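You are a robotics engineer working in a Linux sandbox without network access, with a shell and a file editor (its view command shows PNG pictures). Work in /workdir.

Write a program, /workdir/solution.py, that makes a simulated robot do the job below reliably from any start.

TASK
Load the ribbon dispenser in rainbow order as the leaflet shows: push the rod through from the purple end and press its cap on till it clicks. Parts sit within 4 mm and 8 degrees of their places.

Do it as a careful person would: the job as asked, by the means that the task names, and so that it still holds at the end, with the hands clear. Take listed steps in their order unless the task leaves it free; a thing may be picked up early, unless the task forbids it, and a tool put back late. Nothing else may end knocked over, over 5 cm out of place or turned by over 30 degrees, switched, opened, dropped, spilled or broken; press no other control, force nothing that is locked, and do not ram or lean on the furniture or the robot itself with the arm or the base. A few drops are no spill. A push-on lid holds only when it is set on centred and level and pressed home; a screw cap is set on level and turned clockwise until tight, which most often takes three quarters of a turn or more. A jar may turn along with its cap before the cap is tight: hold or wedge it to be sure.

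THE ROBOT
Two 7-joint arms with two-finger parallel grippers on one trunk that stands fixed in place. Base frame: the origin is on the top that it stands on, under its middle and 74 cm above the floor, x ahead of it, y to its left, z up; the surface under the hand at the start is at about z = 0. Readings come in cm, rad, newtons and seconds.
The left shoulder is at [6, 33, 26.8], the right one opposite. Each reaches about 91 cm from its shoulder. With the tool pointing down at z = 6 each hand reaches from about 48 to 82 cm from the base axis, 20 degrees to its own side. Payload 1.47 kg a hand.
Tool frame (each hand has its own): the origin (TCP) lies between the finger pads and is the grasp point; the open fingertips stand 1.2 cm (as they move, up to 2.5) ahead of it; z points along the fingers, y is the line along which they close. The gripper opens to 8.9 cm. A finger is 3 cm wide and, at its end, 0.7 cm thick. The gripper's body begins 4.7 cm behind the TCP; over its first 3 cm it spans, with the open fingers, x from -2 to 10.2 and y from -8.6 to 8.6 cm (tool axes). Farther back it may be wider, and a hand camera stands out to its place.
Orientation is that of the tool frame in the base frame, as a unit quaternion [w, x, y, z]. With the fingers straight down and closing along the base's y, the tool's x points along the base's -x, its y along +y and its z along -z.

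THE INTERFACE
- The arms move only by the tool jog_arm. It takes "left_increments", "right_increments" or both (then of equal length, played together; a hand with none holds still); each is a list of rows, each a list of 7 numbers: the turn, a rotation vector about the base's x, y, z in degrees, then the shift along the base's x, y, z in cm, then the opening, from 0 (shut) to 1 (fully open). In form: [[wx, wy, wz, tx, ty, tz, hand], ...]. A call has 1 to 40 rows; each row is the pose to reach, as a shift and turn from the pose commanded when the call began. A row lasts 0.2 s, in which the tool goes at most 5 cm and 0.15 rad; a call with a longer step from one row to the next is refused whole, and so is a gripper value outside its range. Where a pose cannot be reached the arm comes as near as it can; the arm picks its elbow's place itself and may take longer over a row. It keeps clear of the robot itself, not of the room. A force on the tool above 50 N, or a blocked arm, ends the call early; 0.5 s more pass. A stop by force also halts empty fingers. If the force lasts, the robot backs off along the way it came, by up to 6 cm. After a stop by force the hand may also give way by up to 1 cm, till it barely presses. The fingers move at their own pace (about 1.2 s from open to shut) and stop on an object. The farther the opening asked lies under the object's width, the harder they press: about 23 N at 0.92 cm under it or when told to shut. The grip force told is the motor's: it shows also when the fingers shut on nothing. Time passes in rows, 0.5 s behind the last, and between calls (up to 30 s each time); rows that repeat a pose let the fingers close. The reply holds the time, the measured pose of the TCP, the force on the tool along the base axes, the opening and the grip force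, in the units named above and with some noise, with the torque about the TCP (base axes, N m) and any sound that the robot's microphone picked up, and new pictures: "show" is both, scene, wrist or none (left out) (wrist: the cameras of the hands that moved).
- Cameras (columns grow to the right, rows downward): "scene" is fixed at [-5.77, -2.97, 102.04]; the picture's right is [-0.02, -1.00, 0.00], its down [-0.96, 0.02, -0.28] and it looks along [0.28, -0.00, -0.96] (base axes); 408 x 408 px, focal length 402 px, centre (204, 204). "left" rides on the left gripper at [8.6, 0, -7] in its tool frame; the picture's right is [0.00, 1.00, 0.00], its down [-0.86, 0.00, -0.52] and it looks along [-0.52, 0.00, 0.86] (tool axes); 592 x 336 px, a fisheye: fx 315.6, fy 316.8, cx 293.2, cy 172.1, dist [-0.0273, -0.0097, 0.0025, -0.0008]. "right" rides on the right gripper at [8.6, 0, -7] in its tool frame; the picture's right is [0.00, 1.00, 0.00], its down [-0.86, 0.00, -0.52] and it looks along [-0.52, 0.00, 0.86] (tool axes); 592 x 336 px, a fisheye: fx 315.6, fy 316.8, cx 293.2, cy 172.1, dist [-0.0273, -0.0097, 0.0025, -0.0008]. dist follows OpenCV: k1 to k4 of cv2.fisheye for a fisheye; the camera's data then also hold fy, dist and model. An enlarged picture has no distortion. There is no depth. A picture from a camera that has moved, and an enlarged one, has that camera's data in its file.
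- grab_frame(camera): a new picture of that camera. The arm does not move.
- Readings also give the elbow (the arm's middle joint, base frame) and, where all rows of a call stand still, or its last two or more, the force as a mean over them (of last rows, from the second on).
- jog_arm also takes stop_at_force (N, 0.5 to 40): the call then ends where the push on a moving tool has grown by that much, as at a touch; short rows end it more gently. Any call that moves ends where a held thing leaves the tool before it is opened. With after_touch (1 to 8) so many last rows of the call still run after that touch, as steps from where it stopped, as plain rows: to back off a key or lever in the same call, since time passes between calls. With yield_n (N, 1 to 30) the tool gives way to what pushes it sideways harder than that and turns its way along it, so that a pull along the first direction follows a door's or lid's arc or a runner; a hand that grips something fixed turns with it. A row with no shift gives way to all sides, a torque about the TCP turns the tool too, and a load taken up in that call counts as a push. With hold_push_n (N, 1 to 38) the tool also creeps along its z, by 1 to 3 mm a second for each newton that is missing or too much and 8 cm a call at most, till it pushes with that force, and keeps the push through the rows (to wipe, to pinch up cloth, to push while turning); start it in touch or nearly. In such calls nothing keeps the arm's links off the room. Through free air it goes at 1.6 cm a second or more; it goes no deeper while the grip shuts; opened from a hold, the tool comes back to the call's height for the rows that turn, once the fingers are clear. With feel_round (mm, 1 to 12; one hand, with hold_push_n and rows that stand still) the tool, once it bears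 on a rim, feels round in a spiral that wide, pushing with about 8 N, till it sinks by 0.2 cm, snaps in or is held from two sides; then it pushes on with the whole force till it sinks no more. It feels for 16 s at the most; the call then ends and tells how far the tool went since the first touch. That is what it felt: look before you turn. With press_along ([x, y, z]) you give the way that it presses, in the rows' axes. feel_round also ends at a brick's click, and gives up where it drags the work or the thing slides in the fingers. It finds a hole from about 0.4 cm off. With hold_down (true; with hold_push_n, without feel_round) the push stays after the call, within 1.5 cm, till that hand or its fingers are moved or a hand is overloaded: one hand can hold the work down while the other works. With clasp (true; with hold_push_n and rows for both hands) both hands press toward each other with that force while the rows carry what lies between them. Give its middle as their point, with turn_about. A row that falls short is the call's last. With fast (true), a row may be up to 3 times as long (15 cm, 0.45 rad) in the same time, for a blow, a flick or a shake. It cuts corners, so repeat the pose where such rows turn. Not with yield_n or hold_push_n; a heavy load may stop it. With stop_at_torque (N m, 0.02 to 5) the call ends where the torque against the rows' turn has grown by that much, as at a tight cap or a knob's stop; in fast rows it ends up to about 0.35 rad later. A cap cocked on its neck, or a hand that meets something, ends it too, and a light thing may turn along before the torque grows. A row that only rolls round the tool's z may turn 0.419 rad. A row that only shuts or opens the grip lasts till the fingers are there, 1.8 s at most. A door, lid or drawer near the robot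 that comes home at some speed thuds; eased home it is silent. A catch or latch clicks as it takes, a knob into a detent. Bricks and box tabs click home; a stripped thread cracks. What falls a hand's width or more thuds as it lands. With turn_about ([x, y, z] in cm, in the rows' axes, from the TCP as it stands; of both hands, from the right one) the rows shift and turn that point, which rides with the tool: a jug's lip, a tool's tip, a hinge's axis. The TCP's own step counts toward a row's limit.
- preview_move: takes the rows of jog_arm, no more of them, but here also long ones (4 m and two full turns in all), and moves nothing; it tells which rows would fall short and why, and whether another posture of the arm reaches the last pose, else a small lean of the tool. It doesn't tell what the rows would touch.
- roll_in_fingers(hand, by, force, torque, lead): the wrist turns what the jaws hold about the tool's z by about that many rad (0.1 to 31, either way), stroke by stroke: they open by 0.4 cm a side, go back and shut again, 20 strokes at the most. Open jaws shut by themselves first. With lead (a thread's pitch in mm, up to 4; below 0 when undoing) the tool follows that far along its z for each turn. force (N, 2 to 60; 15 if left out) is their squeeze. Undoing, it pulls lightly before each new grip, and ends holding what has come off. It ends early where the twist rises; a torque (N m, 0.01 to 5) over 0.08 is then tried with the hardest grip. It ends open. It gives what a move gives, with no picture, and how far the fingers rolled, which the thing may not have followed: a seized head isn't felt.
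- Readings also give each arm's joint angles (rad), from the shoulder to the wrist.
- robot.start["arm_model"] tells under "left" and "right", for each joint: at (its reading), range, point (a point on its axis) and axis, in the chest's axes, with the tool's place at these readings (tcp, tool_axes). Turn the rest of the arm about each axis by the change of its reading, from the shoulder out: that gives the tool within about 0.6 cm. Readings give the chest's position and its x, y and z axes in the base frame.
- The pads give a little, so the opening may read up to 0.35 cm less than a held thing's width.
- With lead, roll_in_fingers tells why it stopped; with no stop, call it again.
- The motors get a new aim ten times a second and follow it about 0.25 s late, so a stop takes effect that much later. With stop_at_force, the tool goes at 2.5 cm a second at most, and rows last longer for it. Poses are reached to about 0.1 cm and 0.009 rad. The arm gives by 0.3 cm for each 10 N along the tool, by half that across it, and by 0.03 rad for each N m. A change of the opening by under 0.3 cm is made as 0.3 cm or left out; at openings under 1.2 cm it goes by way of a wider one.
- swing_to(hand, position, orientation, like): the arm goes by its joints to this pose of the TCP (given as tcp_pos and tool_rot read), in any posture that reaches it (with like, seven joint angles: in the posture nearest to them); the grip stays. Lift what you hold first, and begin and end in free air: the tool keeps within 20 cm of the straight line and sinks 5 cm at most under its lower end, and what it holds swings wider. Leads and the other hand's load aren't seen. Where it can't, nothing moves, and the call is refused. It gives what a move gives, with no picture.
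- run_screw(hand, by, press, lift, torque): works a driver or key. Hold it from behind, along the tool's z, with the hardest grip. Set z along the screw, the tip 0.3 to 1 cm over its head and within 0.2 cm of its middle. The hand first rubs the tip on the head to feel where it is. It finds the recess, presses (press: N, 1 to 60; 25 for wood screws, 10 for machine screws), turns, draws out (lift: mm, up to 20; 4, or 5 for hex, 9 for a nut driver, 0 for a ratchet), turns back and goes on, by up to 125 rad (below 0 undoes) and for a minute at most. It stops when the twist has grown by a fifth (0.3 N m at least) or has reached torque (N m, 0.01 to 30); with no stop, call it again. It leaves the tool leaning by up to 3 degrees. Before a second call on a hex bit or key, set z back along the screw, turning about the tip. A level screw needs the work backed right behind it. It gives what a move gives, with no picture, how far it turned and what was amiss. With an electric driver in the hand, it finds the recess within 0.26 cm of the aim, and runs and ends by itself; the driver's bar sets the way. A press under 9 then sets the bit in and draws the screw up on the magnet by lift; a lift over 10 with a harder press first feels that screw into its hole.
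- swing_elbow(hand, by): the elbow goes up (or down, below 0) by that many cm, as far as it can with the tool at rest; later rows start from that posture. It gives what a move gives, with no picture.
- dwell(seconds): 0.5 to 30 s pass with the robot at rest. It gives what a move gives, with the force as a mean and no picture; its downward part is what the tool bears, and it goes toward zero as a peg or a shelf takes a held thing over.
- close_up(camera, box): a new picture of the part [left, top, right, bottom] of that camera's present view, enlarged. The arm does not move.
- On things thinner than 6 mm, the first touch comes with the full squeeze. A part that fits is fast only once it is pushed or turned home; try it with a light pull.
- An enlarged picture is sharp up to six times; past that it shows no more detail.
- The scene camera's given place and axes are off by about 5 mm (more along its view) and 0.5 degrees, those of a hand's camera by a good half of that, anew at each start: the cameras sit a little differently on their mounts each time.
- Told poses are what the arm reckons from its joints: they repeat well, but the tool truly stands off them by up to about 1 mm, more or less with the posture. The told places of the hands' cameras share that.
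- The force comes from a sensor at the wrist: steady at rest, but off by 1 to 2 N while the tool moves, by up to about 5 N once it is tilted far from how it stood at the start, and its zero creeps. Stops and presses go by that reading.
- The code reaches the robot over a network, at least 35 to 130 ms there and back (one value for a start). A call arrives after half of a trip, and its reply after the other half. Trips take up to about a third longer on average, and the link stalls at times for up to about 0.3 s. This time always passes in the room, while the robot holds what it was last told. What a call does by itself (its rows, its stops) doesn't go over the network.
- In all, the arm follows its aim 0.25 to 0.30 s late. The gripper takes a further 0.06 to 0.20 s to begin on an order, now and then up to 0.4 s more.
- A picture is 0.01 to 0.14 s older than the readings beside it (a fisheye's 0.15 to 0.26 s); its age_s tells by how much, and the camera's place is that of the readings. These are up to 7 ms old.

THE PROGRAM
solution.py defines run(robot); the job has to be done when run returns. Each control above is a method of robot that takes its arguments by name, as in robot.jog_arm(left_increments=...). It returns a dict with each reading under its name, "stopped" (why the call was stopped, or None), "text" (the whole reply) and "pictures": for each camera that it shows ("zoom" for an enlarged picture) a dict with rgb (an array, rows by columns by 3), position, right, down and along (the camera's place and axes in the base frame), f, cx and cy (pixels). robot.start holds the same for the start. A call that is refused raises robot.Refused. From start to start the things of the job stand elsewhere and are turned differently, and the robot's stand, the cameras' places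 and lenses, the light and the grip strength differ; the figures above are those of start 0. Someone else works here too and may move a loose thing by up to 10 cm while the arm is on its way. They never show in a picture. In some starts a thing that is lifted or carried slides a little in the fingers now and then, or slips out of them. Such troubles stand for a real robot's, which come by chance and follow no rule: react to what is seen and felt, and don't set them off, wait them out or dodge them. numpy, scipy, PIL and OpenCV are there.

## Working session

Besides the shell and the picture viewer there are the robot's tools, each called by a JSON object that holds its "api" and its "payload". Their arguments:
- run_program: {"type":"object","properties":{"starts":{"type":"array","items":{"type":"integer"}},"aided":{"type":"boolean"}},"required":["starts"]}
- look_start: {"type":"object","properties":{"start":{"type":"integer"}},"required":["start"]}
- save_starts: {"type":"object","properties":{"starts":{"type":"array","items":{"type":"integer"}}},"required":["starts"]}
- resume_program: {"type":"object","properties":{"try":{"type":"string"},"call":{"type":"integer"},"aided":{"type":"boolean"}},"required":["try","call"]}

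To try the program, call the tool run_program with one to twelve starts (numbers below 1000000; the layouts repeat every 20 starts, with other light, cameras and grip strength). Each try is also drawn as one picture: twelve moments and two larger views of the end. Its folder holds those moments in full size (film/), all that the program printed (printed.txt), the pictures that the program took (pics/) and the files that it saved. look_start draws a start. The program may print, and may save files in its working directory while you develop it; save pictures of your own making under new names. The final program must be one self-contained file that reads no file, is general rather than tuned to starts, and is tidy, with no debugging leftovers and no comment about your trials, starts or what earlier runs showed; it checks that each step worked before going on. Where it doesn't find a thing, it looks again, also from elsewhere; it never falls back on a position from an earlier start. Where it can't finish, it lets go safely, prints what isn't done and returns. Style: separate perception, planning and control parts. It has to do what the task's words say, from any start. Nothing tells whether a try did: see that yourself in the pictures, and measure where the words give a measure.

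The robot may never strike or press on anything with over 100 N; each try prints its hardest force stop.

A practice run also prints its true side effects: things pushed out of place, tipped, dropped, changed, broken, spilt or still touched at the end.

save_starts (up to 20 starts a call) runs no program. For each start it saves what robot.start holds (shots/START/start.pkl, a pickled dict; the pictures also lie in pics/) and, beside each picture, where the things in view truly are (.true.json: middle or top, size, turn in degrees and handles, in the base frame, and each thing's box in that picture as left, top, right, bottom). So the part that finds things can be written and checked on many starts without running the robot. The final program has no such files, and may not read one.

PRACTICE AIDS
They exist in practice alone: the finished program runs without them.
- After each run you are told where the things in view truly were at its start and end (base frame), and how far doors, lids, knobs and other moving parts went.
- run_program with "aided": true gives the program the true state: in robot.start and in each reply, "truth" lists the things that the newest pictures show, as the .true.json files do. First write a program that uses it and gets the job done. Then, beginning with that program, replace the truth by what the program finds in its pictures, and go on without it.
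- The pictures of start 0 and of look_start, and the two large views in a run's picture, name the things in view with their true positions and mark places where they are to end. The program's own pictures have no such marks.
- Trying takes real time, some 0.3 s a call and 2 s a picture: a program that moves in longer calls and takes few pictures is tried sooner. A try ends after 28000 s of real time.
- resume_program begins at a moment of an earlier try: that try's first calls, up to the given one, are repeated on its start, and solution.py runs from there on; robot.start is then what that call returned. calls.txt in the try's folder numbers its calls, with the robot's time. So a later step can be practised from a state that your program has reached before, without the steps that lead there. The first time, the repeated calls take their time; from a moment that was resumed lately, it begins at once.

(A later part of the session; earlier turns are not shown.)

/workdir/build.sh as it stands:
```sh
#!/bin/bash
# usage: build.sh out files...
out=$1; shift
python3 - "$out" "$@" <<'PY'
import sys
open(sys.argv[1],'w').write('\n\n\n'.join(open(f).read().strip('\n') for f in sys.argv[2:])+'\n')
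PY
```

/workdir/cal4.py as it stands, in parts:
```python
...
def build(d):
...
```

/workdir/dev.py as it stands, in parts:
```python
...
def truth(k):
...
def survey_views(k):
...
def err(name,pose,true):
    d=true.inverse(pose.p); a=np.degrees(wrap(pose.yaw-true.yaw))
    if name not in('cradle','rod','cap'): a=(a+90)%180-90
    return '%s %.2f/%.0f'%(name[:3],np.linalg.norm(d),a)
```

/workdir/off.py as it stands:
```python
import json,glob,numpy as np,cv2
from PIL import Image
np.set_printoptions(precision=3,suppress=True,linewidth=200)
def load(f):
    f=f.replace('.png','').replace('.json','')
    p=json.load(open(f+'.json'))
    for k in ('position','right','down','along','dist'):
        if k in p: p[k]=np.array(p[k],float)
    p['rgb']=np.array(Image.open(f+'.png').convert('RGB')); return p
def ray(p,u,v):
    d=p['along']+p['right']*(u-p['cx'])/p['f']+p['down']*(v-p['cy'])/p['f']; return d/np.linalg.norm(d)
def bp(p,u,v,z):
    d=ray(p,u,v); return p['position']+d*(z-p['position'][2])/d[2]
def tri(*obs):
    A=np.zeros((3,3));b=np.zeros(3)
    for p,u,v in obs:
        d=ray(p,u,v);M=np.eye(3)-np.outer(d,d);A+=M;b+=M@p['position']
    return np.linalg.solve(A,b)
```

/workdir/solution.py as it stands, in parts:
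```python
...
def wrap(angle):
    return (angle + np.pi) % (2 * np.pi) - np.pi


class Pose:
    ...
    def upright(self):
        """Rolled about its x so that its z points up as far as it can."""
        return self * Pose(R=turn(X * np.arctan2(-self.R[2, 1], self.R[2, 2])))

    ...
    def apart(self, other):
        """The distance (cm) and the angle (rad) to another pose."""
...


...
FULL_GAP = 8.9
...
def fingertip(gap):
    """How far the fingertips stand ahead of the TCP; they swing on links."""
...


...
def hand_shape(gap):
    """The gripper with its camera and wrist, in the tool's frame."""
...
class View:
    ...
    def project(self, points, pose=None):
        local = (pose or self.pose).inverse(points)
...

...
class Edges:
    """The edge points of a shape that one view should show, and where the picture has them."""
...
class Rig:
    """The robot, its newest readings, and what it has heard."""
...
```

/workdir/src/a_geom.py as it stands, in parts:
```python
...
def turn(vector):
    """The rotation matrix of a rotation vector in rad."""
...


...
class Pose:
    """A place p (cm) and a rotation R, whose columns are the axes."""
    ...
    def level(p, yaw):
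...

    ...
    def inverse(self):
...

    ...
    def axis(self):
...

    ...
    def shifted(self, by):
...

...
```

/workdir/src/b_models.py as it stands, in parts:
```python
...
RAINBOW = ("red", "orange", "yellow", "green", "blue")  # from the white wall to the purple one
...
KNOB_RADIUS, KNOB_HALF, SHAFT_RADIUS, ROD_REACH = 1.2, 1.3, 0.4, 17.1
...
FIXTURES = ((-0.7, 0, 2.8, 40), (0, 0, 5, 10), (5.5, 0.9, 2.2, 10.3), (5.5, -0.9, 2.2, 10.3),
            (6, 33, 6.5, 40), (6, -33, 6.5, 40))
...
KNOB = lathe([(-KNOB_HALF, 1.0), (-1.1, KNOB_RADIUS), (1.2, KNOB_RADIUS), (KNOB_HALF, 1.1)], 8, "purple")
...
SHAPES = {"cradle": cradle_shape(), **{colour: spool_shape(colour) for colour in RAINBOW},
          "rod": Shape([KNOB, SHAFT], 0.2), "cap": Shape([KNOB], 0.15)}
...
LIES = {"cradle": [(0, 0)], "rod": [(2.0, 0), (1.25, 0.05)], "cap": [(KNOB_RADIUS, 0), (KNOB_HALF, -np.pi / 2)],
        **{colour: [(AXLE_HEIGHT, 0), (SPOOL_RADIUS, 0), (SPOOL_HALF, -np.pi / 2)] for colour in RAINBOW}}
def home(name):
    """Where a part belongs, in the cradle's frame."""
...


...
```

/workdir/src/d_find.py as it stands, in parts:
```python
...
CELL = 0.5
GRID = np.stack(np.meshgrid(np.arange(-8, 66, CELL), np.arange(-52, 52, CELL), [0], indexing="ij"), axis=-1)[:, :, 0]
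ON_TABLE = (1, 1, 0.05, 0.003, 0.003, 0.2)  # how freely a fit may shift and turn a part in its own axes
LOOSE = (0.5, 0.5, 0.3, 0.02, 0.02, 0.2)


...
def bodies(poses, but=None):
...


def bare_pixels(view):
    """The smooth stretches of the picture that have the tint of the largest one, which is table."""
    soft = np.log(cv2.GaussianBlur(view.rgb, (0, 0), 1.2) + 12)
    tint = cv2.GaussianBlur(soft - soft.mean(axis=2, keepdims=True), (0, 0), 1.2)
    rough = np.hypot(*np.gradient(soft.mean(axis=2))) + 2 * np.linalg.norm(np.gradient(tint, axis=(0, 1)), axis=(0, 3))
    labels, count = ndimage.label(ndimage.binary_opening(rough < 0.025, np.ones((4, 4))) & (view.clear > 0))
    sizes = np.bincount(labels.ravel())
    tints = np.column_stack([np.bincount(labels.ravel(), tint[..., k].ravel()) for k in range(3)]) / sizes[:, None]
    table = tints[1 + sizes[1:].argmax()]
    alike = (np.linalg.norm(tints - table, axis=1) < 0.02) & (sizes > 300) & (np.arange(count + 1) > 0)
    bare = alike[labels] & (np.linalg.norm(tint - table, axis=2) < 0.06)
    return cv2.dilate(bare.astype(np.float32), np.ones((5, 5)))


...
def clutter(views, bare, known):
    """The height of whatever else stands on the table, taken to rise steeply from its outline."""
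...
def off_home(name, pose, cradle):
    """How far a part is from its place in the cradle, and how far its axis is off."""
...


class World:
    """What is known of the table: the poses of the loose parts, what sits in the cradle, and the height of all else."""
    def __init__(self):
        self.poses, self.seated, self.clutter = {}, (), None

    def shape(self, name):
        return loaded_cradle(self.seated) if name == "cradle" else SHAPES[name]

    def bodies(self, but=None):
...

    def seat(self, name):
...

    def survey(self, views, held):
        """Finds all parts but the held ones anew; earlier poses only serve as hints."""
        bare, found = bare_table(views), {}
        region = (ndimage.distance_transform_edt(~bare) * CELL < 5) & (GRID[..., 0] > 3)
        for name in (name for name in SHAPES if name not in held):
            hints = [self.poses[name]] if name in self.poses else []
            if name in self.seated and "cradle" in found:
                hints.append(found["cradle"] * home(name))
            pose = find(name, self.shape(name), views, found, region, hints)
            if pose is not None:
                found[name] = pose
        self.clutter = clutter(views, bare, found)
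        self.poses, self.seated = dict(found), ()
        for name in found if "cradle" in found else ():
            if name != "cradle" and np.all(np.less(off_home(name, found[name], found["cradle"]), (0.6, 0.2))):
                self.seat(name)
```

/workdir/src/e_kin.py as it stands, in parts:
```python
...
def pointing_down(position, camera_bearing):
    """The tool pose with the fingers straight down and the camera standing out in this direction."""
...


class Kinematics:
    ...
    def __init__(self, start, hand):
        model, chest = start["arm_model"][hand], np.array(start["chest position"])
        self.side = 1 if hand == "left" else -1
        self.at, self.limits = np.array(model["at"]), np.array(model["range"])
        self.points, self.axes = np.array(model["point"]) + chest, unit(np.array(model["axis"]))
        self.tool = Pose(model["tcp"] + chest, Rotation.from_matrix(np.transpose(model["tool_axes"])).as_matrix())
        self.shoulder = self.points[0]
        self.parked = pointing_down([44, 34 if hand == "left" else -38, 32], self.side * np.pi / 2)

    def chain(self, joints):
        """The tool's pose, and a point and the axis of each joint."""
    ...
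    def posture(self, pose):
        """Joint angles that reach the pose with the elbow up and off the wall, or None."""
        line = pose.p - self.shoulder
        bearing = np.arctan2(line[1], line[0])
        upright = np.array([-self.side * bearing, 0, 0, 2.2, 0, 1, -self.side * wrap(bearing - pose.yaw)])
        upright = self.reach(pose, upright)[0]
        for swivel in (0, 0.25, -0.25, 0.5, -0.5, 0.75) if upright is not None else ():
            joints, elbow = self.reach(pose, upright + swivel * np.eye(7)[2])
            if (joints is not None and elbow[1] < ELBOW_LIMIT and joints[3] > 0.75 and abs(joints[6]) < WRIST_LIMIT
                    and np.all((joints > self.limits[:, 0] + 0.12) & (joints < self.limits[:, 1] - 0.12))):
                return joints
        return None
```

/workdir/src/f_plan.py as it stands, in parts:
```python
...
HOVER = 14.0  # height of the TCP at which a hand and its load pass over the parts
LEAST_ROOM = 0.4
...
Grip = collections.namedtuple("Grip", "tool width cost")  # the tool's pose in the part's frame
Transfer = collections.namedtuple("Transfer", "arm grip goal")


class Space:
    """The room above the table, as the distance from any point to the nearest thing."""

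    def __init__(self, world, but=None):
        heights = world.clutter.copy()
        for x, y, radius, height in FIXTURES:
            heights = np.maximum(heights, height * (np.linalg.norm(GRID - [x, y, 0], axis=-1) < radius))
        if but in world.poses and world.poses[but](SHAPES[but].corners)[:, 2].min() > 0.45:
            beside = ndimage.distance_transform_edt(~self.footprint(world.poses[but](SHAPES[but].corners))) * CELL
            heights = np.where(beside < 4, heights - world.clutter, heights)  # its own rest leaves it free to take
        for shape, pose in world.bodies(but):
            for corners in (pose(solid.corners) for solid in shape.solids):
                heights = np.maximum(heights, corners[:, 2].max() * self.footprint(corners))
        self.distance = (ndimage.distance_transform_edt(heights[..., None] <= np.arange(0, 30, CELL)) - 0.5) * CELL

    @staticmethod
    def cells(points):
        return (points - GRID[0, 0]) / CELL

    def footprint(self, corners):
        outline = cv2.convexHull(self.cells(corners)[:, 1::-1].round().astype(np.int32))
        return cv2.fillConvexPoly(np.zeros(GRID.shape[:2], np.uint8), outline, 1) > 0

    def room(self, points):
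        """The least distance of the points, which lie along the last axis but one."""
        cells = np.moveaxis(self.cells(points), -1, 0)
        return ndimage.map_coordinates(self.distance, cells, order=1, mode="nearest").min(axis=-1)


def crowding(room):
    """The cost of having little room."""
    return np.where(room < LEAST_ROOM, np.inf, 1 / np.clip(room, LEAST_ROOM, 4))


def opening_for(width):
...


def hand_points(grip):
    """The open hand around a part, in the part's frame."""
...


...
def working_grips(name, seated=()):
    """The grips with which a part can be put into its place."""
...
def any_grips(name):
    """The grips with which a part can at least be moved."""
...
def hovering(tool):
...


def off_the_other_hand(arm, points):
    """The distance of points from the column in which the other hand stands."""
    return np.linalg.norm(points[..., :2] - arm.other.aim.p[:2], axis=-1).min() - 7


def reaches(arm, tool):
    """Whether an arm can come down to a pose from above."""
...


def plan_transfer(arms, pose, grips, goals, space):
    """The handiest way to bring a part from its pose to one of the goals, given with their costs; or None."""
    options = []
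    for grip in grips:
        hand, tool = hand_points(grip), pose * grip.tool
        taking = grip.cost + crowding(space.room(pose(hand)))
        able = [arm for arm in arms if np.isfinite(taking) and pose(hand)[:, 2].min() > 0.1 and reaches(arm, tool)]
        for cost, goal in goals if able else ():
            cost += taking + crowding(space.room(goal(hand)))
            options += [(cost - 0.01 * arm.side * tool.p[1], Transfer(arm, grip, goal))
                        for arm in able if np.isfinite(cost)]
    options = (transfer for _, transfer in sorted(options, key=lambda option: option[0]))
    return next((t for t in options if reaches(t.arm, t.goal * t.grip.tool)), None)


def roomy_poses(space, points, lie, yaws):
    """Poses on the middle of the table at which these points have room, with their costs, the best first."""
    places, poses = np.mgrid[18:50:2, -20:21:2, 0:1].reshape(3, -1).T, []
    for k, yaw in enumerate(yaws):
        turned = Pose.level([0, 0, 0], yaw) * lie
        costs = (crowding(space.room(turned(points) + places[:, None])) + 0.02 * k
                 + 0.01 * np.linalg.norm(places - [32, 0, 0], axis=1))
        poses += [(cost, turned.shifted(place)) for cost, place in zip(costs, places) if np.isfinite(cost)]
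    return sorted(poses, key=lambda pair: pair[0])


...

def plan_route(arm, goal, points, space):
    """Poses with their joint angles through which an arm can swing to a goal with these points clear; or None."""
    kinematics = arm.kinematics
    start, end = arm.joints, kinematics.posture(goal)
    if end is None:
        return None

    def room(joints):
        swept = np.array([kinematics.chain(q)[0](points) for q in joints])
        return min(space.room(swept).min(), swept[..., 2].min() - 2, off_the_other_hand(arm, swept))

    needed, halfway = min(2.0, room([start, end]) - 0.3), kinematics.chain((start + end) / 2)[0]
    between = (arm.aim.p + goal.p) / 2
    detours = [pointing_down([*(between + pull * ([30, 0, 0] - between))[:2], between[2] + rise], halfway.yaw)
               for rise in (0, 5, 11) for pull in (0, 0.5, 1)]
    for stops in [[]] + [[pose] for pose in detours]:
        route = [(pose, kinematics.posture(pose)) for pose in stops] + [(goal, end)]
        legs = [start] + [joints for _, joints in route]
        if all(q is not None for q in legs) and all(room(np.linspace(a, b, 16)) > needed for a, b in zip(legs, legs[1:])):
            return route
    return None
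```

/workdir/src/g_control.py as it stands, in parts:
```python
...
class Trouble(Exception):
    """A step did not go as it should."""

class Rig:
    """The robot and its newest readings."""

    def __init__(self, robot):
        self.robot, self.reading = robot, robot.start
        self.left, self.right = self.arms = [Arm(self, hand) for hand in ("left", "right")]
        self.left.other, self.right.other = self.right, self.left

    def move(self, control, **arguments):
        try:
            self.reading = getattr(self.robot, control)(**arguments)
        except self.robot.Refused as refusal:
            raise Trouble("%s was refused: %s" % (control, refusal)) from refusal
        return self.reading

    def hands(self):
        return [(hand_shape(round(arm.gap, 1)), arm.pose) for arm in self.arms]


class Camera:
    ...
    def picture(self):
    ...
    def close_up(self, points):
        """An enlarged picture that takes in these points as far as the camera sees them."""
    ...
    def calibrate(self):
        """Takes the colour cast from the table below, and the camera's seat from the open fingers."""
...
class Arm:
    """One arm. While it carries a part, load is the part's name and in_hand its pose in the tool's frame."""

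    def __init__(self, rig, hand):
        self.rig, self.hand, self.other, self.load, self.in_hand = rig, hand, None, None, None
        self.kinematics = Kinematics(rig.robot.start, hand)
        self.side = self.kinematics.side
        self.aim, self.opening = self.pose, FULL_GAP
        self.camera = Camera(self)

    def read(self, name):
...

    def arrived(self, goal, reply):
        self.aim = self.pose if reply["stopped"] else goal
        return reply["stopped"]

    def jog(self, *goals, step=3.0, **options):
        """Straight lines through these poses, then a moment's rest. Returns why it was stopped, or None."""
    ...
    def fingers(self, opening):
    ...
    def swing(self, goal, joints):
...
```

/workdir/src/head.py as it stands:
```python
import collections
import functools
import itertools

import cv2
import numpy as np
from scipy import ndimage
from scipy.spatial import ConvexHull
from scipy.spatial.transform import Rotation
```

```bash
cd /workdir && python3 - <<'PY'
s=open('src/e_kin.py').read()
s=s.replace("+ 0.12) & (joints < self.limits[:, 1] - 0.12)","+ 0.06) & (joints < self.limits[:, 1] - 0.06)")
s=s.replace('''        self.parked = pointing_down([44, 34 if hand == "left" else -38, 32], self.side * np.pi / 2)
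''','''        self.parked = pointing_down([44, 34 if hand == "left" else -38, 32], self.side * np.pi / 2)
        self.parked_joints = self.posture(self.parked)
''')
s=s.rstrip()+'''

    def balls(self, joints):
        """The centres and radii of balls that take in the arm and its hand."""
        tool, points, _ = self.chain(joints)
        spine = [self.shoulder - Z * 20, *points[[0, 2, 3, 4, 6]]]
        links = np.concatenate([np.linspace(a, b, 8) for a, b in zip(spine, spine[1:])])
        hand = tool([(0, 0, 0), (0, 4, -5), (0, -4, -5), (-1, 0, -10), (8, 0, -9)])
        return np.r_[links, hand], np.r_[np.full(len(links), 5.5), 3, 4, 4, 5.5, 3.5]


def arms_apart(arm, joints, other_joints):
    """The gap between an arm and the other one in these postures."""
    (ours, radii), (theirs, other_radii) = arm.kinematics.balls(joints), arm.other.kinematics.balls(other_joints)
    return (np.linalg.norm(ours[:, None] - theirs, axis=2) - radii[:, None] - other_radii).min()
'''
open('src/e_kin.py','w').write(s)

s=open('src/d_find.py').read()
s=s.replace('''        self.poses, self.seated, self.clutter = {}, (), None
''','''        self.poses, self.seated, self.clutter = {}, (), None
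        self.ceiling = np.full(GRID.shape[:2], np.inf)
''')
s=s.replace('''        self.clutter = clutter(views, bare, found)
        self.poses, self.seated = dict(found), ()
''','''        self.poses, self.seated = dict(found), ()
''')
s=s.rstrip()+'''
        for name in filter(self.on_a_rest, self.poses):
            self.ceiling[around(name, self.poses[name]) < 3] = self.poses[name].p[2] - 0.4
        self.clutter = np.minimum(clutter(views, bare, found), self.ceiling)

    def on_a_rest(self, name):
        return name in self.poses and self.poses[name](SHAPES[name].corners)[:, 2].min() > 0.45
'''
s=s.replace('''def bare_pixels(view):''','''def cells(points):
    return (points - GRID[0, 0]) / CELL


def footprint(corners):
    outline = cv2.convexHull(cells(corners)[:, 1::-1].round().astype(np.int32))
    return cv2.fillConvexPoly(np.zeros(GRID.shape[:2], np.uint8), outline, 1) > 0


def around(name, pose):
    """The distance of each cell of the grid from a part's footprint."""
    return ndimage.distance_transform_edt(~footprint(pose(SHAPES[name].corners))) * CELL


def bare_pixels(view):''')
open('src/d_find.py','w').write(s)

s=open('src/f_plan.py').read()
a=s.index('class Space:'); b=s.index('def crowding')
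s=s[:a]+'''class Space:
    """The room above the table without some of the parts, as the distance from any point to the nearest thing."""

    def __init__(self, world, without=(), taking=None):
        heights = world.clutter
        if world.on_a_rest(taking):  # a rest leaves its own part free to be taken
            heights = np.where(around(taking, world.poses[taking]) < 4, 0, heights)
        for x, y, radius, height in FIXTURES:
            heights = np.maximum(heights, height * (np.linalg.norm(GRID - [x, y, 0], axis=-1) < radius))
        for name, pose in world.poses.items():
            for solid in world.shape(name).solids if name not in (*without, taking) else ():
                heights = np.maximum(heights, pose(solid.corners)[:, 2].max() * footprint(pose(solid.corners)))
        self.distance = (ndimage.distance_transform_edt(heights[..., None] <= np.arange(0, 30, CELL)) - 0.5) * CELL

    def room(self, points):
        """The least distance of the points, which lie along the last axis but one."""
        places = np.moveaxis(cells(points), -1, 0)
        return ndimage.map_coordinates(self.distance, places, order=1, mode="nearest").min(axis=-1)


'''+s[b:]
a=s.index('def off_the_other_hand'); b=s.index('def plan_transfer')
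s=s[:a]+'''def reaches(arm, tool, other_tool=None):
    """Whether an arm can come down to a pose from above, with the other one parked or at other_tool."""
    other = arm.other.kinematics.parked_joints if other_tool is None else arm.other.kinematics.posture(other_tool)
    postures = (arm.kinematics.posture(pose) for pose in (tool, hovering(tool)))
    return other is not None and all(q is not None and arms_apart(arm, q, other) > 1 for q in postures)


'''+s[b:]
a=s.index('def roomy_poses'); b=s.index('def plan_route')
s=s[:a]+'''def thinned(points):
    return points[np.unique((points / 1.5).round(), axis=0, return_index=True)[1]]


def roomy_poses(needs, lie, yaws):
    """Poses on the table with their costs, the best first; needs pairs spaces with the points that want room."""
    places, poses = np.mgrid[14:57:2, -30:31:2, 0:1].reshape(3, -1).T, []
    for yaw in yaws:
        turned = Pose.level([0, 0, 0], yaw) * lie
        costs = sum(crowding(space.room(turned(points) + places[:, None])) for space, points in needs)
        costs = costs + 0.3 * abs(np.cos(yaw)) + 0.02 * np.linalg.norm(places - [32, 0, 0], axis=1)
        poses += [(cost, turned.shifted(place)) for cost, place in zip(costs, places) if np.isfinite(cost)]
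    return sorted(poses, key=lambda pair: pair[0])


def across(side):
    """Headings that point roughly to the left (side 1) or to the right (side -1)."""
    return side * np.radians(np.arange(45, 136, 15))


# In the cradle's frame: where rod and cap set out from, and from where the other hand looks at the rod's tip.
STARTS = {"rod": home("rod") * Pose([-(ROD_REACH - KNOB_HALF + 1.5), 0, 0]), "cap": home("cap") * Pose([-3, 0, 0])}
LOOKOUTS = [pointing_down([4, side * 7, HOVER + 1], np.pi - side * 0.2) for side in (1, -1)]


def crew(rig, cradle):
    """Which arm puts in the rod and which one the cap."""
    return {"rod": rig.right, "cap": rig.left} if cradle.axis[1] < 0 else {"rod": rig.left, "cap": rig.right}


def work_needs(world):
    """The room that loading takes around the cradle, now and once the spools and the rod have left their rests."""
    rod, cap = (hand_points(working_grips(name)[0]) for name in ("rod", "cap"))
    body = np.mgrid[-8.5:8.5:12j, -5:5:8j, 0:1].reshape(3, -1).T
    spools = [home(name)(hand_points(grip)) for name in RAINBOW[::4] for grip in working_grips(name)]
    ends = [STARTS["cap"](cap), home("cap")(cap)]
    if "rod" not in world.seated:
        ends += [STARTS["rod"](np.r_[rod, KNOB.corners] + X * depth) for depth in np.arange(0, ROD_REACH + 1, 1.5)]
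    return [(Space(world, ["cradle"]), np.r_[body, thinned(np.concatenate(spools))]),
            (Space(world, ["cradle", "rod", *RAINBOW]), thinned(np.concatenate(ends + [home("rod")(rod)])))]


def both_reach(rig, cradle):
    """Whether the two arms can work together at the cradle's ends."""
    rod, cap = (working_grips(name)[0].tool for name in ("rod", "cap"))
    pairs = [(STARTS["rod"] * rod, LOOKOUTS[0]), (STARTS["rod"] * rod, LOOKOUTS[1]),
             (home("rod") * rod, STARTS["cap"] * cap), (home("rod") * rod, home("cap") * cap)]
    rod_arm, cap_arm = crew(rig, cradle).values()
    return (abs(cradle.axis[1]) > 0.6 and all(reaches(rod_arm, cradle * a, cradle * b) for a, b in pairs)
            and reaches(rod_arm, cradle * STARTS["rod"] * rod) and reaches(cap_arm, cradle * STARTS["cap"] * cap))


def workable(rig, world):
    cradle = world.poses["cradle"]
    return all(space.room(cradle(points)) > LEAST_ROOM - 0.2 for space, points in work_needs(world)) and both_reach(rig, cradle)


def work_places(rig, world):
    """Poses with their costs at which the cradle can be loaded, if possible with rod and cap taken as they lie."""
    needs, places = work_needs(world), []
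    takes = {name: (world.poses[name], working_grips(name)[0], Space(world, ["cradle"], name))
             for name in ("rod", "cap") if name in world.poses}
    for side in (-1, 1):
        arms = crew(rig, Pose.level([0, 0, 0], side * np.pi / 2))
        regrips = sum(not plan_transfer([arms[name]], pose, [grip], [(0, pose)], space)
                      for name, (pose, grip, space) in takes.items())
        options = (option for option in roomy_poses(needs, Pose(), across(side)) if both_reach(rig, option[1]))
        for cost, cradle in itertools.islice(options, 30):
            gaps = [np.linalg.norm(np.maximum(np.abs(cradle.inverse(pose.p)[:2]) - (7.25, 3), 0))
                    for pose, _, _ in takes.values()]
            places.append((cost + 0.5 * regrips + sum(max(0, 7 - gap) for gap in gaps), cradle))
    return places


def free_places(world, name, arm):
    """Poses with their costs at which a part can be laid down so that this arm can take it for its place."""
    height, dip = LIES[name][name != "cap"]
    grip = working_grips(name, world.seated)[0]
    points = thinned(np.r_[SHAPES[name].points * [1, 1.5, 1], hand_points(grip)])
    options = roomy_poses([(Space(world, [name]), points)], Pose(Z * height, turn(Y * dip)), across(-arm.side))
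    return list(itertools.islice((option for option in options if reaches(arm, option[1] * grip.tool)), 60))


'''+s[b:]
s=s.replace('''        swept = np.array([kinematics.chain(q)[0](points) for q in joints])
        return min(space.room(swept).min(), swept[..., 2].min() - 2, off_the_other_hand(arm, swept))''','''        swept = np.array([kinematics.chain(q)[0](points) for q in joints])
        return min(space.room(swept).min(), swept[..., 2].min() - 2, *(arms_apart(arm, q, arm.other.joints) for q in joints))''')
open('src/f_plan.py','w').write(s)
PY
cat > f1.py <<'EOF'
exec(open('dev.py').read())
for k in [int(a) for a in sys.argv[1:] if a[0]!='-']:
    V=survey_views(k); P,T=truth(k); t=time.time(); w=World(); w.survey(V,[])
    pickle.dump(({n:(p.p,p.R) for n,p in w.poses.items()},w.clutter),open('v/world%d.pkl'%k,'wb'))
    print(k,round(time.time()-t,1),' | '.join(err(n,w.poses[n],P[n]) if n in w.poses else n+' MISSING' for n in SHAPES),flush=True)
EOF
cat > p1.py <<'EOF'
exec(open('dev.py').read())
class FakeRobot:
    def __init__(s,k): s.start=pickle.load(open('shots/%d/start.pkl'%k,'rb'))
def load_world(k):
    P,H=pickle.load(open('v/world%d.pkl'%k,'rb')); w=World(); w.poses={n:Pose(*p) for n,p in P.items()}; w.clutter=H
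    T,_=truth(k); w.poses['cap']=T['cap']
    w.clutter[(np.abs(GRID[...,1])>37)&(GRID[...,1]<46)&(GRID[...,0]<45)]=0
    for n in filter(w.on_a_rest,w.poses): w.clutter=np.where(around(n,w.poses[n])<3,np.minimum(w.clutter,w.poses[n].p[2]-.4),w.clutter)
    return w
def gd(t):
    if t is None: return 'NONE'
    g=t.grip
    return '%s(%.1f,c%.1f)'%(t.arm.hand[0],g.tool.p[0],g.cost)
if __name__=='__main__':
  for k in [int(a) for a in sys.argv[1:]]:
    t0=time.time(); rig=Rig(FakeRobot(k)); w=load_world(k); out=[]
    if workable(rig,w): out.append('stay')
    else:
        goals=work_places(rig,w)
        t=plan_transfer(rig.arms,w.poses['cradle'],working_grips('cradle'),goals,Space(w,taking='cradle'))
        out.append('cradle %s n%d %.0fs'%(gd(t),len(goals),time.time()-t0))
        if t: w.poses['cradle']=t.goal; out.append('%.0f,%.0f,%.0f room %.1f %.1f'%(*t.goal.p[:2],np.degrees(t.goal.yaw),*[sp.room(t.goal(p)) for sp,p in work_needs(w)]))
        else: print(k,out); continue
    c=w.poses['cradle']; ex=c(work_needs(w)[1][1])
    pickle.dump((c.p,c.R,ex),open('v/plan%d.pkl'%k,'wb'))
    for n in ('red','blue','orange','green','yellow'):
        sp=Space(w,['cradle'],n); ts=[]
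        for f in (0,np.pi):
            ts.append(plan_transfer(rig.arms,w.poses[n]*Pose.level([0,0,0],f),working_grips(n,w.seated),[(0,c*home(n))],sp))
        out.append(n[:3]+' '+gd(ts[0])[0]+gd(ts[1])[0]); w.seat(n)
    for n,arm in crew(rig,c).items():
        sp=Space(w,taking=n)
        t=plan_transfer([arm],w.poses[n],working_grips(n),[(0,w.poses[n])],sp)
        if t: out.append(n+' ok')
        else:
            goals=free_places(w,n,arm)
            t=plan_transfer(rig.arms,w.poses[n],any_grips(n),goals,sp)
            out.append(n+' reloc %d '%len(goals)+gd(t))
        w.seat(n)
    print(k,round(time.time()-t0),' | '.join(out),flush=True)
EOF
(python3 p1.py 0 1 2 3 4 5 6 7 8 9 > v/a.txt 2>&1 &  python3 p1.py 10 11 12 13 14 15 16 17 18 19 > v/b.txt 2>&1; wait); cat v/a.txt v/b.txt
```

```text
0 20 cradle r(-4.0,c1.0) n60 16s | 42,6,105 room 3.2 4.0 | red rr | blu rr | ora rr | gre rr | yel rr | rod ok | cap ok
1 26 cradle r(0.0,c0.0) n60 19s | 34,-18,-105 room 4.8 2.5 | red ll | blu ll | ora ll | gre ll | yel ll | rod reloc 60 NONE | cap reloc 60 NONE
2 25 cradle l(0.0,c0.0) n60 18s | 30,6,-90 room 5.6 4.9 | red ll | blu ll | ora ll | gre ll | yel ll | rod reloc 60 r(0.0,c0.0) | cap ok
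3 27 cradle r(0.0,c0.0) n60 22s | 38,-20,-105 room 4.2 3.6 | red ll | blu ll | ora ll | gre ll | yel rr | rod ok | cap ok
4 17 cradle l(0.0,c0.0) n19 13s | 32,-28,135 room 2.6 2.1 | red rr | blu rr | ora ll | gre rl | yel rr | rod ok | cap ok
5 26 cradle l(0.0,c0.0) n60 19s | 34,-14,90 room 4.2 3.6 | red NN | blu ll | ora ll | gre ll | yel NN | rod reloc 60 NONE | cap ok
6 ['cradle NONE n59 24s']
7 28 cradle r(0.0,c0.0) n60 22s | 30,-22,90 room 6.2 1.8 | red ll | blu ll | ora ll | gre ll | yel ll | rod ok | cap ok
8 37 cradle l(0.0,c0.0) n19 31s | 24,6,-90 room 2.0 3.9 | red NN | blu Nl | ora ll | gre ll | yel rr | rod ok | cap ok
9 37 cradle r(0.0,c0.0) n47 28s | 30,-12,75 room 5.9 2.5 | red ll | blu ll | ora ll | gre ll | yel ll | rod ok | cap reloc 60 r(1.3,c1.0)
10 21 cradle l(0.0,c0.0) n36 15s | 34,18,-135 room 4.3 2.1 | red rr | blu rr | ora ll | gre rr | yel rr | rod ok | cap reloc 60 r(0.0,c0.0)
11 23 cradle r(0.0,c0.0) n60 19s | 30,-18,90 room 5.8 3.9 | red rr | blu ll | ora ll | gre ll | yel rr | rod ok | cap ok
12 29 cradle l(-4.0,c1.0) n60 21s | 42,28,-90 room 2.2 2.4 | red ll | blu rr | ora ll | gre ll | yel ll | rod ok | cap reloc 60 r(0.7,c0.5)
13 28 cradle r(0.0,c0.0) n54 24s | 32,-20,135 room 3.7 1.2 | red lr | blu ll | ora ll | gre ll | yel rr | rod ok | cap ok
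14 21 cradle r(0.0,c0.0) n60 17s | 30,-26,90 room 5.3 4.3 | red rr | blu rl | ora ll | gre ll | yel rr | rod ok | cap ok
15 26 cradle r(0.0,c0.0) n46 21s | 34,-22,-105 room 5.2 2.3 | red ll | blu ll | ora ll | gre ll | yel rr | rod ok | cap ok
16 36 cradle r(0.0,c0.0) n49 29s | 24,22,45 room 4.7 3.2 | red rr | blu ll | ora rr | gre ll | yel rr | rod ok | cap ok
17 31 cradle l(0.0,c0.0) n60 25s | 32,-12,90 room 3.8 3.8 | red ll | blu ll | ora ll | gre ll | yel rr | rod ok | cap ok
18 37 cradle l(0.5,c0.5) n45 29s | 24,22,45 room 4.3 3.2 | red rr | blu rr | ora rr | gre rr | yel rr | rod reloc 60 r(11.0,c1.0) | cap ok
19 32 cradle l(0.5,c0.5) n60 25s | 34,-26,135 room 4.7 2.1 | red rr | blu rr | ora ll | gre rr | yel rr | rod ok | cap ok
```

```bash
cd /workdir && python3 - <<'PY'
s=open('src/f_plan.py').read()
a=s.index('def plan_transfer'); b=s.index('def thinned')
s=s[:a]+'''def plan_transfer(arms, poses, grips, goals, space):
    """The handiest way to bring a part, which may be taken to have any of these poses, to one of the goals, which
    come with their costs; or None."""
    options = []
    for pose, grip in itertools.product(poses, grips):
        hand, tool = hand_points(grip), pose * grip.tool
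        taking = grip.cost + crowding(space.room(pose(hand)))
        able = [arm for arm in arms if np.isfinite(taking) and pose(hand)[:, 2].min() > 0.1 and reaches(arm, tool)]
        for cost, goal in goals if able else ():
            cost += taking + crowding(space.room(goal(hand))) + 0.05 * abs(wrap(goal.yaw - pose.yaw))
            options += [(cost - 0.01 * arm.side * tool.p[1], Transfer(arm, pose, grip, goal))
                        for arm in able if np.isfinite(cost)]
    options = (transfer for _, transfer in sorted(options, key=lambda option: option[0]))
    return next((t for t in options if reaches(t.arm, t.goal * t.grip.tool)), None)


'''+s[b:]
s=s.replace('"arm grip goal"','"arm pose grip goal"').replace("plan_transfer([arms[name]], pose,","plan_transfer([arms[name]], [pose],")
s=s.replace('''def plan_route(arm, goal, points, space):
    """Poses with their joint angles through which an arm can swing to a goal with these points clear; or None."""
    kinematics = arm.kinematics
''','''def plan_route(arm, goal, space):
    """Poses with their joint angles through which an arm can swing to a goal clear of everything; or None."""
    kinematics, points = arm.kinematics, np.concatenate([pose(thinned(shape.points)) for shape, pose in arm.bodies()])
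''')
open('src/f_plan.py','w').write(s)

s=open('src/e_kin.py').read()
s=s.replace('''        bearing = np.arctan2(line[1], line[0])
''','''        bearing = np.arctan2(line[1], line[0])
        if not 15 < np.linalg.norm(line[:2]) < 80:
            return None
''')
s=s.replace('''        for swivel in (0, 0.25, -0.25, 0.5, -0.5, 0.75) if upright is not None else ():
''','''        if upright is None or upright[3] > self.limits[3, 1]:
            return None
        for swivel in (0, 0.25, -0.25, 0.5, -0.5, 0.75):
''')
open('src/e_kin.py','w').write(s)

s=open('src/g_control.py').read()
s=s.replace('''    """One arm. While it carries a part, load is the part's name and in_hand its pose in the tool's frame."""
''','''    """One arm with its hand."""
''').replace("self.rig, self.hand, self.other, self.load, self.in_hand = rig, hand, None, None, None","self.rig, self.hand, self.other, self.load = rig, hand, None, None")
s=s.replace('''class Rig:''','''Load = collections.namedtuple("Load", "name shape pose width")  # a held part, with its pose in the tool's frame


class Rig:''')
s=s.replace('''    def arrived(self''','''    def bodies(self):
        """The hand and what it holds, in the tool's frame."""
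        return [(hand_shape(round(self.gap, 1)), Pose())] + ([(self.load.shape, self.load.pose)] if self.load else [])

    def tool_for(self, pose):
        """The tool's pose that gives the held part this one."""
        return pose * self.load.pose.inverse

    def arrived(self''')
open('src/g_control.py','w').write(s)

s=open('src/d_find.py').read()
s=s.replace("ON_TABLE = (1, 1, 0.05, 0.003, 0.003, 0.2)","ON_TABLE = (1, 1, 0.08, 0.003, 0.003, 0.2)").replace("LOOSE = (0.5, 0.5, 0.3, 0.02, 0.02, 0.2)","LOOSE = (0.5, 0.5, 0.3, 0.02, 0.02, 0.2)\nIN_HAND = (0.5, 0.1, 0.4, 0.005, 0.15, 0.03)")
open('src/d_find.py','w').write(s)
PY
cat > src/h_task.py <<'EOF'
# ---------------------------------------------------------------- control: looking and handling

SURVEY_PLACES = ((33, 29), (30, 14), (33, 0))


class Handler:
    """Looks at the parts, takes them and lays them down."""

    def __init__(self, robot):
        self.rig, self.world = Rig(robot), World()

    def move(self, arm, *goals, **options):
        """A straight move that must not be stopped."""
        stopped = arm.jog(*goals, **options)
        if stopped or arm.pose.apart(goals[-1])[0] > 0.6:
            raise Trouble("the %s hand did not get to its goal (%s)" % (arm.hand, stopped))

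    def travel(self, arm, goal):
        """Up from between the parts, and over them to a pose."""
        if arm.aim.p[2] < HOVER - 0.5:
            self.move(arm, hovering(arm.aim))
        route = plan_route(arm, goal, Space(self.world))
        if route is None:
            raise Trouble("the %s hand has no free way" % arm.hand)
        for pose, joints in route:
            stopped = arm.swing(pose, joints)
            if stopped:
                raise Trouble("the %s hand was stopped on its way (%s)" % (arm.hand, stopped))
        self.move(arm, goal)

    def park(self, *arms):
        for arm in sorted(arms, key=lambda arm: arm.side * arm.aim.p[1]):
            if arm.aim.apart(arm.kinematics.parked)[0] > 1:
                self.travel(arm, arm.kinematics.parked)

    def survey(self):
        """Each hand in turn passes over its half of the table and takes pictures."""
        self.park(*self.rig.arms)
        views = []
        for arm in self.rig.arms:
            if not arm.load:
                arm.fingers(FULL_GAP)
            for x, y in SURVEY_PLACES:
                self.travel(arm, pointing_down([x, arm.side * y, 25], arm.side * np.pi / 2))
                if not arm.camera.calibrated and not arm.load:
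                    arm.camera.calibrate()
                views.append(arm.camera.picture())
                views[-1].hands += self.loads()
            self.park(arm)
        self.world.survey(views, [arm.load.name for arm in self.rig.arms if arm.load])

    def loads(self, but=None):
        return [(arm.load.shape, arm.pose * arm.load.pose) for arm in self.rig.arms if arm.load and arm is not but]

    def snap(self, arm, shape, pose):
        return arm.camera.close_up(pose(shape.middle + (shape.corners - shape.middle) * (1 + 1.2 / shape.radius)))

    def measure(self, name, shape, pose, views, freedom, slack, others):
        pose, support = fit(shape, pose, views, freedom, slack, others)
        if not np.nan_to_num(support).min() > 0.45:
            raise Trouble("the %s is not as expected" % name)
        return pose

    def look_at(self, arm, name, slack=0.7, views=None):
        """Measures a loose part anew from close by."""
        shape, pose = self.world.shape(name), self.world.poses[name]
        self.world.poses[name] = self.measure(name, shape, pose, views or [self.snap(arm, shape, pose)],
                                              ON_TABLE if name == "cradle" else LOOSE, slack,
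                                              self.world.bodies(name) + self.loads())
        return self.world.poses[name]

    def look_at_load(self, arm, views=()):
        """Measures how the part now sits in the fingers."""
        name, shape, pose, width = arm.load
        if arm.gap < width - 0.6:
            raise Trouble("the %s has slipped out" % name)
        views = [self.snap(arm, shape, arm.pose * pose), *views]
        pose = self.measure(name, shape, arm.pose * pose, views, IN_HAND, 0.7, self.world.bodies() + self.loads(arm))
        arm.load = arm.load._replace(pose=arm.pose.inverse * pose)

    def take(self, name, transfer):
        arm, self.world.poses[name], grip, _ = transfer
        self.park(arm.other)
        self.travel(arm, hovering(transfer.pose * grip.tool))
        arm.fingers(opening_for(grip.width))
        above = Z * (SHAPES[name].corners[:, 2].max() - grip.tool(Z * fingertip(grip.width))[2] + 1.5)
        self.move(arm, (self.look_at(arm, name) * grip.tool).shifted(above))
        tool = self.look_at(arm, name, 0.4) * grip.tool
        self.move(arm, tool.shifted(above))
        self.move(arm, tool, stop_at_force=5)
        arm.fingers(grip.width - 1.2)
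        if not -0.5 < arm.gap - grip.width < 0.3:
            arm.fingers(opening_for(grip.width))
            raise Trouble("the fingers did not close on the %s" % name)
        pose = arm.pose.inverse * self.world.poses.pop(name)
        arm.load = Load(name, self.world.shape(name), pose.shifted(-Y * pose.p[1]), grip.width)
        self.move(arm, tool.shifted(Z * 2), step=0.7)
        self.move(arm, hovering(tool), step=1.5)
        self.look_at_load(arm)

    def let_go(self, arm):
        name, _, pose, width = arm.load
        self.world.poses[name], arm.load = arm.pose * pose, None
        arm.fingers(width + 1.1)
        self.move(arm, hovering(arm.aim), step=1.5)

    def lay_down(self, arm, goal):
        name = arm.load.name
        self.travel(arm, hovering(arm.tool_for(goal)))
        self.look_at_load(arm)
        tool = arm.tool_for(goal)
        self.move(arm, tool.shifted(Z * 7), stop_at_force=10)
        arm.jog(tool.shifted(Z * 0.6), stop_at_force=5)
        arm.jog(tool.shifted(Z * -0.2), step=0.1, stop_at_force=3)
        if arm.pose.p[2] > tool.p[2] + 0.5:
            raise Trouble("something is under the %s" % name)
        self.let_go(arm)
        self.world.poses[name] = goal
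        self.look_at(arm, name)


# ---------------------------------------------------------------- the job

LOADING_ORDER = ("red", "blue", "orange", "green", "yellow")  # the ends first, while the fingers have room


class Job(Handler):
    """The steps of the leaflet."""

    @property
    def cradle(self):
        return self.world.poses["cradle"]

    def move_cradle(self):
        transfer = plan_transfer(self.rig.arms, [self.cradle], working_grips("cradle"),
                                 work_places(self.rig, self.world), Space(self.world, taking="cradle"))
        if transfer is None:
            raise Trouble("the cradle cannot be brought to a place with room around it")
        self.take("cradle", transfer)
        self.lay_down(transfer.arm, transfer.goal)

    def fetch(self, name, arms, goal):
        """Gets a part into one of these hands, held so that it can go to the goal."""
        for _ in range(2):
            pose = self.world.poses[name]
            poses = [pose, pose * Pose.level([0, 0, 0], np.pi)] if name in RAINBOW else [pose]
            space = Space(self.world, ["cradle"] if name in RAINBOW else [], name)
            transfer = plan_transfer(arms, poses, working_grips(name, self.world.seated), [(0, goal)], space)
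            if transfer:
                self.take(name, transfer)
                return transfer.arm
            transfer = plan_transfer(self.rig.arms, poses, any_grips(name), free_places(self.world, name, arms[0]),
                                     Space(self.world, taking=name))
            if transfer is None:
                break
            self.take(name, transfer)
            self.lay_down(transfer.arm, transfer.goal)
        raise Trouble("no hand can take the %s" % name)

    def load_spool(self, name):
        arm = self.fetch(name, self.rig.arms, self.cradle * home(name))
        tool = arm.tool_for(self.cradle * home(name))
        self.travel(arm, Pose([*self.cradle.p[:2], HOVER + 5], tool.R))
        self.look_at(arm, "cradle")
        inward = -0.4 * X * np.sign(home(name).p[0]) * (name in RAINBOW[::4])

        def tool_at(offset):
            return arm.tool_for(self.cradle * home(name).shifted(offset))

        self.move(arm, tool_at(inward + Z * 6.2))
        self.look_at_load(arm)
        self.look_at(arm, "cradle", 0.3)
        self.move(arm, tool_at(inward + Z * 6.2))
        self.move(arm, tool_at(inward + Z * 2.8), stop_at_force=5)
        for miss in (0, 0.15, -0.15):
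            self.move(arm, tool_at(X * miss + Z * 2.8))
            arm.jog(tool_at(X * miss - Z * 0.1), step=0.2, stop_at_force=3)
            if arm.pose.p[2] < tool_at(Z * 0.4).p[2]:
                break
        else:
            raise Trouble("the %s spool does not go into its slot" % name)
        self.let_go(arm)
        self.check_seated(arm, name)

    def check_seated(self, arm, name):
        self.look_at(arm, "cradle", 0.4)
        self.world.poses[name] = self.cradle * home(name)
        if np.any(np.greater(off_home(name, self.look_at(arm, name, 0.4), self.cradle), (0.3, 0.1))):
            raise Trouble("the %s is not in its place" % name)
        self.world.seat(name)

    def work(self):
        if not workable(self.rig, self.world):
            self.move_cradle()
        for name in LOADING_ORDER:
            if name not in self.world.seated:
                self.load_spool(name)


def run(robot):
    job = Job(robot)
    try:
        job.survey()
        job.work()
    except Trouble as trouble:
        print(trouble)
EOF
sed -i 's/self.poses, self.seated, self.clutter = {}, (), None/self.poses, self.seated, self.clutter = {}, (), np.zeros(GRID.shape[:2])/' src/d_find.py
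cat > t_debug.py <<'EOF'
import time, os, pickle
np.set_printoptions(precision=2,suppress=True,linewidth=200)
_T={'truth':[], 'n':0, 'calls':0}
def _true(name):
    key={'cradle':'dispenser cradle','rod':'wooden rod','cap':'purple end cap'}.get(name,name+' ribbon spool')
    for t in _T['truth'] or []:
        if t['name']==key: return t
def _cmp(name,shape,pose):
    t=_true(name)
    if not t: return ''
    mid={'cradle':[0,0,2.9],'rod':[7.9,0,0]}.get(name,[0,0,0]); d=(pose(mid)-t['centre'])@pose.upright.R
    a=np.degrees(pose.yaw)-t['yaw']-(90 if name in RAINBOW else 180 if name=='cap' else 0)
    return ' err %s %.1f'%(d,(a+90)%180-90 if name in RAINBOW else (a+180)%360-180)
class _Spy:
    def __init__(s,robot): s._r=robot
    def __getattr__(s,k):
        v=getattr(s._r,k)
        if not callable(v) or k=='Refused': return v
        def call(**a):
            r=v(**a); _T['calls']+=1
            if r.get('truth'): _T['truth']=r['truth']
            extra={x:r[x] for x in r if 'sound' in x.lower() or 'hear' in x.lower()}
            if k in('jog_arm','swing_to'):
                h='left' if ('left_increments' in a or a.get('hand')=='left') else 'right'
                if r['stopped'] or extra or 'stop_at_force' in a or 'hold_push_n' in a:
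                    print('   #%d t%.0f %s %s p%s f%s gap %.2f %s %s'%(_T['calls'],r['time'],k,h,np.array(r[h+'_tcp_pos']),np.array(r[h+'_force']),r[h+'_finger_gap'],r['stopped'] or '',extra or ''))
                if 'click' in r['text'] or 'thud' in r['text']: print('   TEXT',[l for l in r['text'].split('\n') if 'click' in l or 'thud' in l], [x for x in r if not x.startswith(('left','right'))])
            return r
        return call
def _overlay(view,shape,pose,others,name):
    im=np.ascontiguousarray(np.clip(view.rgb*min(3,170/np.percentile(view.rgb,90)),0,255).astype(np.uint8))
    e=Edges(view,shape,pose,others,2,False)
    for p,w in zip(view.project(pose(e.points)),e.weight): cv2.circle(im,tuple(np.round(p).astype(int).tolist()),1,(0,255,255) if w>0.3 else (255,0,0),-1)
    cv2.imwrite('fit%03d_%s.jpg'%(_T['n'],name),im[...,::-1]); _T['n']+=1
_fit=fit
def _measure(self,name,shape,pose,views,freedom,slack,others,_m=Handler.measure):
    global fit
    def spy(*a):
        p,s=_fit(*a); print('  fit%03d #%d %s %s moved %s sup %s%s'%(_T['n'],_T['calls'],name,p,pose.inverse(p.p),s,_cmp(name,shape,p)))
        for v in views: _overlay(v,shape,p,others,name)
        return p,s
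    fit=spy
    try: return _m(self,name,shape,pose,views,freedom,slack,others)
    finally: fit=_fit
Handler.measure=_measure
def _trace(cls,n,after=None):
    f=getattr(cls,n)
    def g(self,*a,**k):
        print('#%d cpu%.0f %s %s'%(_T['calls'],time.process_time(),n,' '.join(x if isinstance(x,str) else x.hand if isinstance(x,Arm) else '%s c%.1f -> %s'%(x.arm.hand,x.grip.cost,x.goal) if isinstance(x,Transfer) else '' for x in a)))
        r=f(self,*a,**k)
        if after: after(self)
        return r
    setattr(cls,n,g)
def _show(self):
    print('  seated',self.world.seated,'cal',[a.camera.calibrated for a in self.rig.arms])
    for n,p in self.world.poses.items(): print('  ',n,p)
_trace(Handler,'survey',_show)
for _n in ('take','lay_down','let_go'): _trace(Handler,_n)
for _n in ('move_cradle','load_spool','insert_rod','press_cap','recover'):
    if hasattr(Job,_n): _trace(Job,_n)
_run=run
def run(robot): _run(_Spy(robot))
EOF
cat > mk.sh <<'EOF'
#!/bin/bash
cd /workdir && ./build.sh solution.py src/head.py src/?_*.py "$@" && python3 -m pyflakes solution.py 2>/dev/null; python3 -c "import ast;ast.parse(open('/workdir/solution.py').read())"
EOF
chmod +x mk.sh; ./mk.sh t_debug.py; python3 -c "import solution"
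```

```text
(no output)
```

{"api": "run_program", "payload": {"starts": [3], "aided": true}}

```text
start 3: the program ran to its end; ended at 140 s after 73 calls; force stops 0; side effects: spool red is still touched; picture: runs/008_start3/film.png
truly, at the start (base frame, cm): dispenser cradle middle [36.7, -25.4, 2.9], turned -141.0 degrees; red ribbon spool middle [33.6, 1.8, 4.2], turned -17.0 degrees; orange ribbon spool middle [38.1, 16.7, 4.2], turned -17.0 degrees; yellow ribbon spool middle [32.1, -3.2, 4.2], turned -17.0 degrees; green ribbon spool middle [36.6, 11.7, 4.2], turned -17.0 degrees; blue ribbon spool middle [35.1, 6.8, 4.2], turned -17.0 degrees; wooden rod middle [14.6, -0.6, 2.0], turned 93.0 degrees; purple end cap middle [24.4, 13.3, 1.2], turned 102.0 degrees; spool rest middle [35.1, 6.8, 1.8], turned -107.0 degrees; leaflet middle [60.4, 2.1, 13.3], turned -95.0 degrees; letter a block middle [43.5, -43.8, 1.4], turned -87.0 degrees; thumb nut middle [29.0, -43.5, 0.6], turned 0.0 degrees; letter o block middle [43.9, -49.0, 1.4], turned -94.0 degrees; rod rest middle [14.6, -1.0, 1.1], turned -87.0 degrees; letter k block middle [43.5, -54.2, 1.4], turned -90.0 degrees
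truly, at the end (base frame, cm): dispenser cradle middle [38.1, -20.0, 2.9], turned 75.0 degrees; red ribbon spool middle [36.9, -24.9, 10.2], turned -38.0 degrees; orange ribbon spool middle [38.1, 16.7, 4.2], turned -18.0 degrees; yellow ribbon spool middle [32.1, -3.2, 4.2], turned 162.0 degrees; green ribbon spool middle [36.6, 11.7, 4.2], turned -18.0 degrees; blue ribbon spool middle [35.1, 6.8, 4.2], turned -19.0 degrees; wooden rod middle [14.6, -0.6, 2.0], turned 93.0 degrees; purple end cap middle [24.4, 13.3, 1.2], turned 102.0 degrees; letter a block middle [43.5, -43.8, 1.4], turned -87.0 degrees; thumb nut middle [29.0, -43.5, 0.6], turned 0.0 degrees; letter o block middle [43.9, -49.0, 1.4], turned -94.0 degrees; spool rest middle [35.1, 6.8, 1.8], turned -107.0 degrees; letter k block middle [43.5, -54.2, 1.4], turned -90.0 degrees; rod rest middle [14.6, -1.0, 1.1], turned -87.0 degrees; leaflet middle [60.4, 2.1, 13.3], turned -95.0 degrees; leaflet middle [60.9, -62.0, 13.3], turned -90.0 degrees
] heading 73.8 slope -1.1
   yellow [32.12 -3.32 4.10] heading 74.4 slope -0.8
   green [36.61 11.59 4.08] heading 74.8 slope -0.5
   blue [35.12 6.67 4.11] heading 75.4 slope -0.1
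   rod [14.98 -8.69 1.87] heading 91.5 slope -0.3
   cap [24.40 13.14 0.98] heading 105.1 slope 0.1
#32 cpu28 move_cradle 
#32 cpu44 take cradle right c0.0 -> [38.00 -20.00 0.00] heading 75.0 slope 0.0
  fit000 #36 cradle [36.67 -25.53 -0.07] heading -140.8 slope 0.1 moved [ 0.07 -0.06  0.02] sup [0.57] err [ 0.1   0.08 -0.07] 0.2
  fit001 #38 cradle [36.70 -25.53 -0.05] heading -140.8 slope 0.2 moved [-0.02  0.02  0.02] sup [0.58] err [ 0.08  0.1  -0.05] 0.2
   #40 t88 jog_arm right p[ 36.65 -25.53   3.54] f[0.  0.2 0.5] gap 7.59  
  fit002 #44 cradle [36.78 -25.56 10.44] heading -140.9 slope 0.1 moved [-0.02  0.03 -0.03] sup [0.58] err [ 0.05  0.03 -0.06] 0.1
#44 cpu45 lay_down right 
  fit003 #47 cradle [37.90 -20.10 10.35] heading 75.2 slope -0.3 moved [-0.07  0.08  0.04] sup [0.59] err [-0.02  0.09 -0.05] 0.2
   #48 t102 jog_arm right p[ 38.1  -19.97  10.58] f[ 0.1  0.3 -3.7] gap 6.00  
   #49 t106 jog_arm right p[ 38.12 -19.94   4.19] f[ 0.   0.1 -4. ] gap 6.00  
   #50 t109 jog_arm right p[ 38.12 -19.96   3.58] f[-0.3 -0.2 -2.3] gap 6.00 stopped in row 10 (right hand): the force on the tool changed by as much as was asked; the commanded pose now lies on the row's line, as far along as the tool got 
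#50 cpu46 let_go right
  fit004 #53 cradle [37.95 -20.00 -0.07] heading 75.1 slope 0.1 moved [-0.02  0.05 -0.07] sup [0.53] err [-0.05  0.14 -0.07] 0.1
#53 cpu46 load_spool red
#53 cpu47 take red left c0.0 -> [36.61 -25.04 4.12] heading 75.1 slope 0.1
  fit005 #59 red [33.60 1.93 4.47] heading 73.4 slope 0.1 moved [0.26 0.1  0.4 ] sup [0.68] err [0.12 0.04 0.27] 0.4
  fit006 #61 red [33.62 1.93 4.42] heading 73.4 slope 0.1 moved [ 0.01 -0.02 -0.06] sup [0.69] err [0.13 0.02 0.22] 0.4
   #63 t129 jog_arm left p[33.84  2.65  5.61] f[-0.4 -0.1  0.2] gap 6.88  
  fit007 #67 red [33.64 1.96 12.70] heading 73.3 slope 0.2 moved [ 0.01 -0.   -0.06] sup [0.71] err [0.16 0.   0.1 ] 7.3
  fit008 #70 cradle [38.09 -20.06 -0.03] heading 75.1 slope -0.0 moved [-0.02 -0.16  0.04] sup [0.56] err [-0.06 -0.01 -0.03] 0.1
  fit009 #72 red [36.88 -24.71 10.32] heading 75.2 slope 0.1 moved [-0.02 -0.    0.  ] sup [0.72] err [0.18 0.07 0.12] 26.2
  fit010 #73 cradle [38.06 -20.04 -0.02] heading 75.1 slope 0.1 moved [0.01 0.03 0.01] sup [nan] err [-0.05  0.03 -0.02] 0.1
the cradle is not as expected
```

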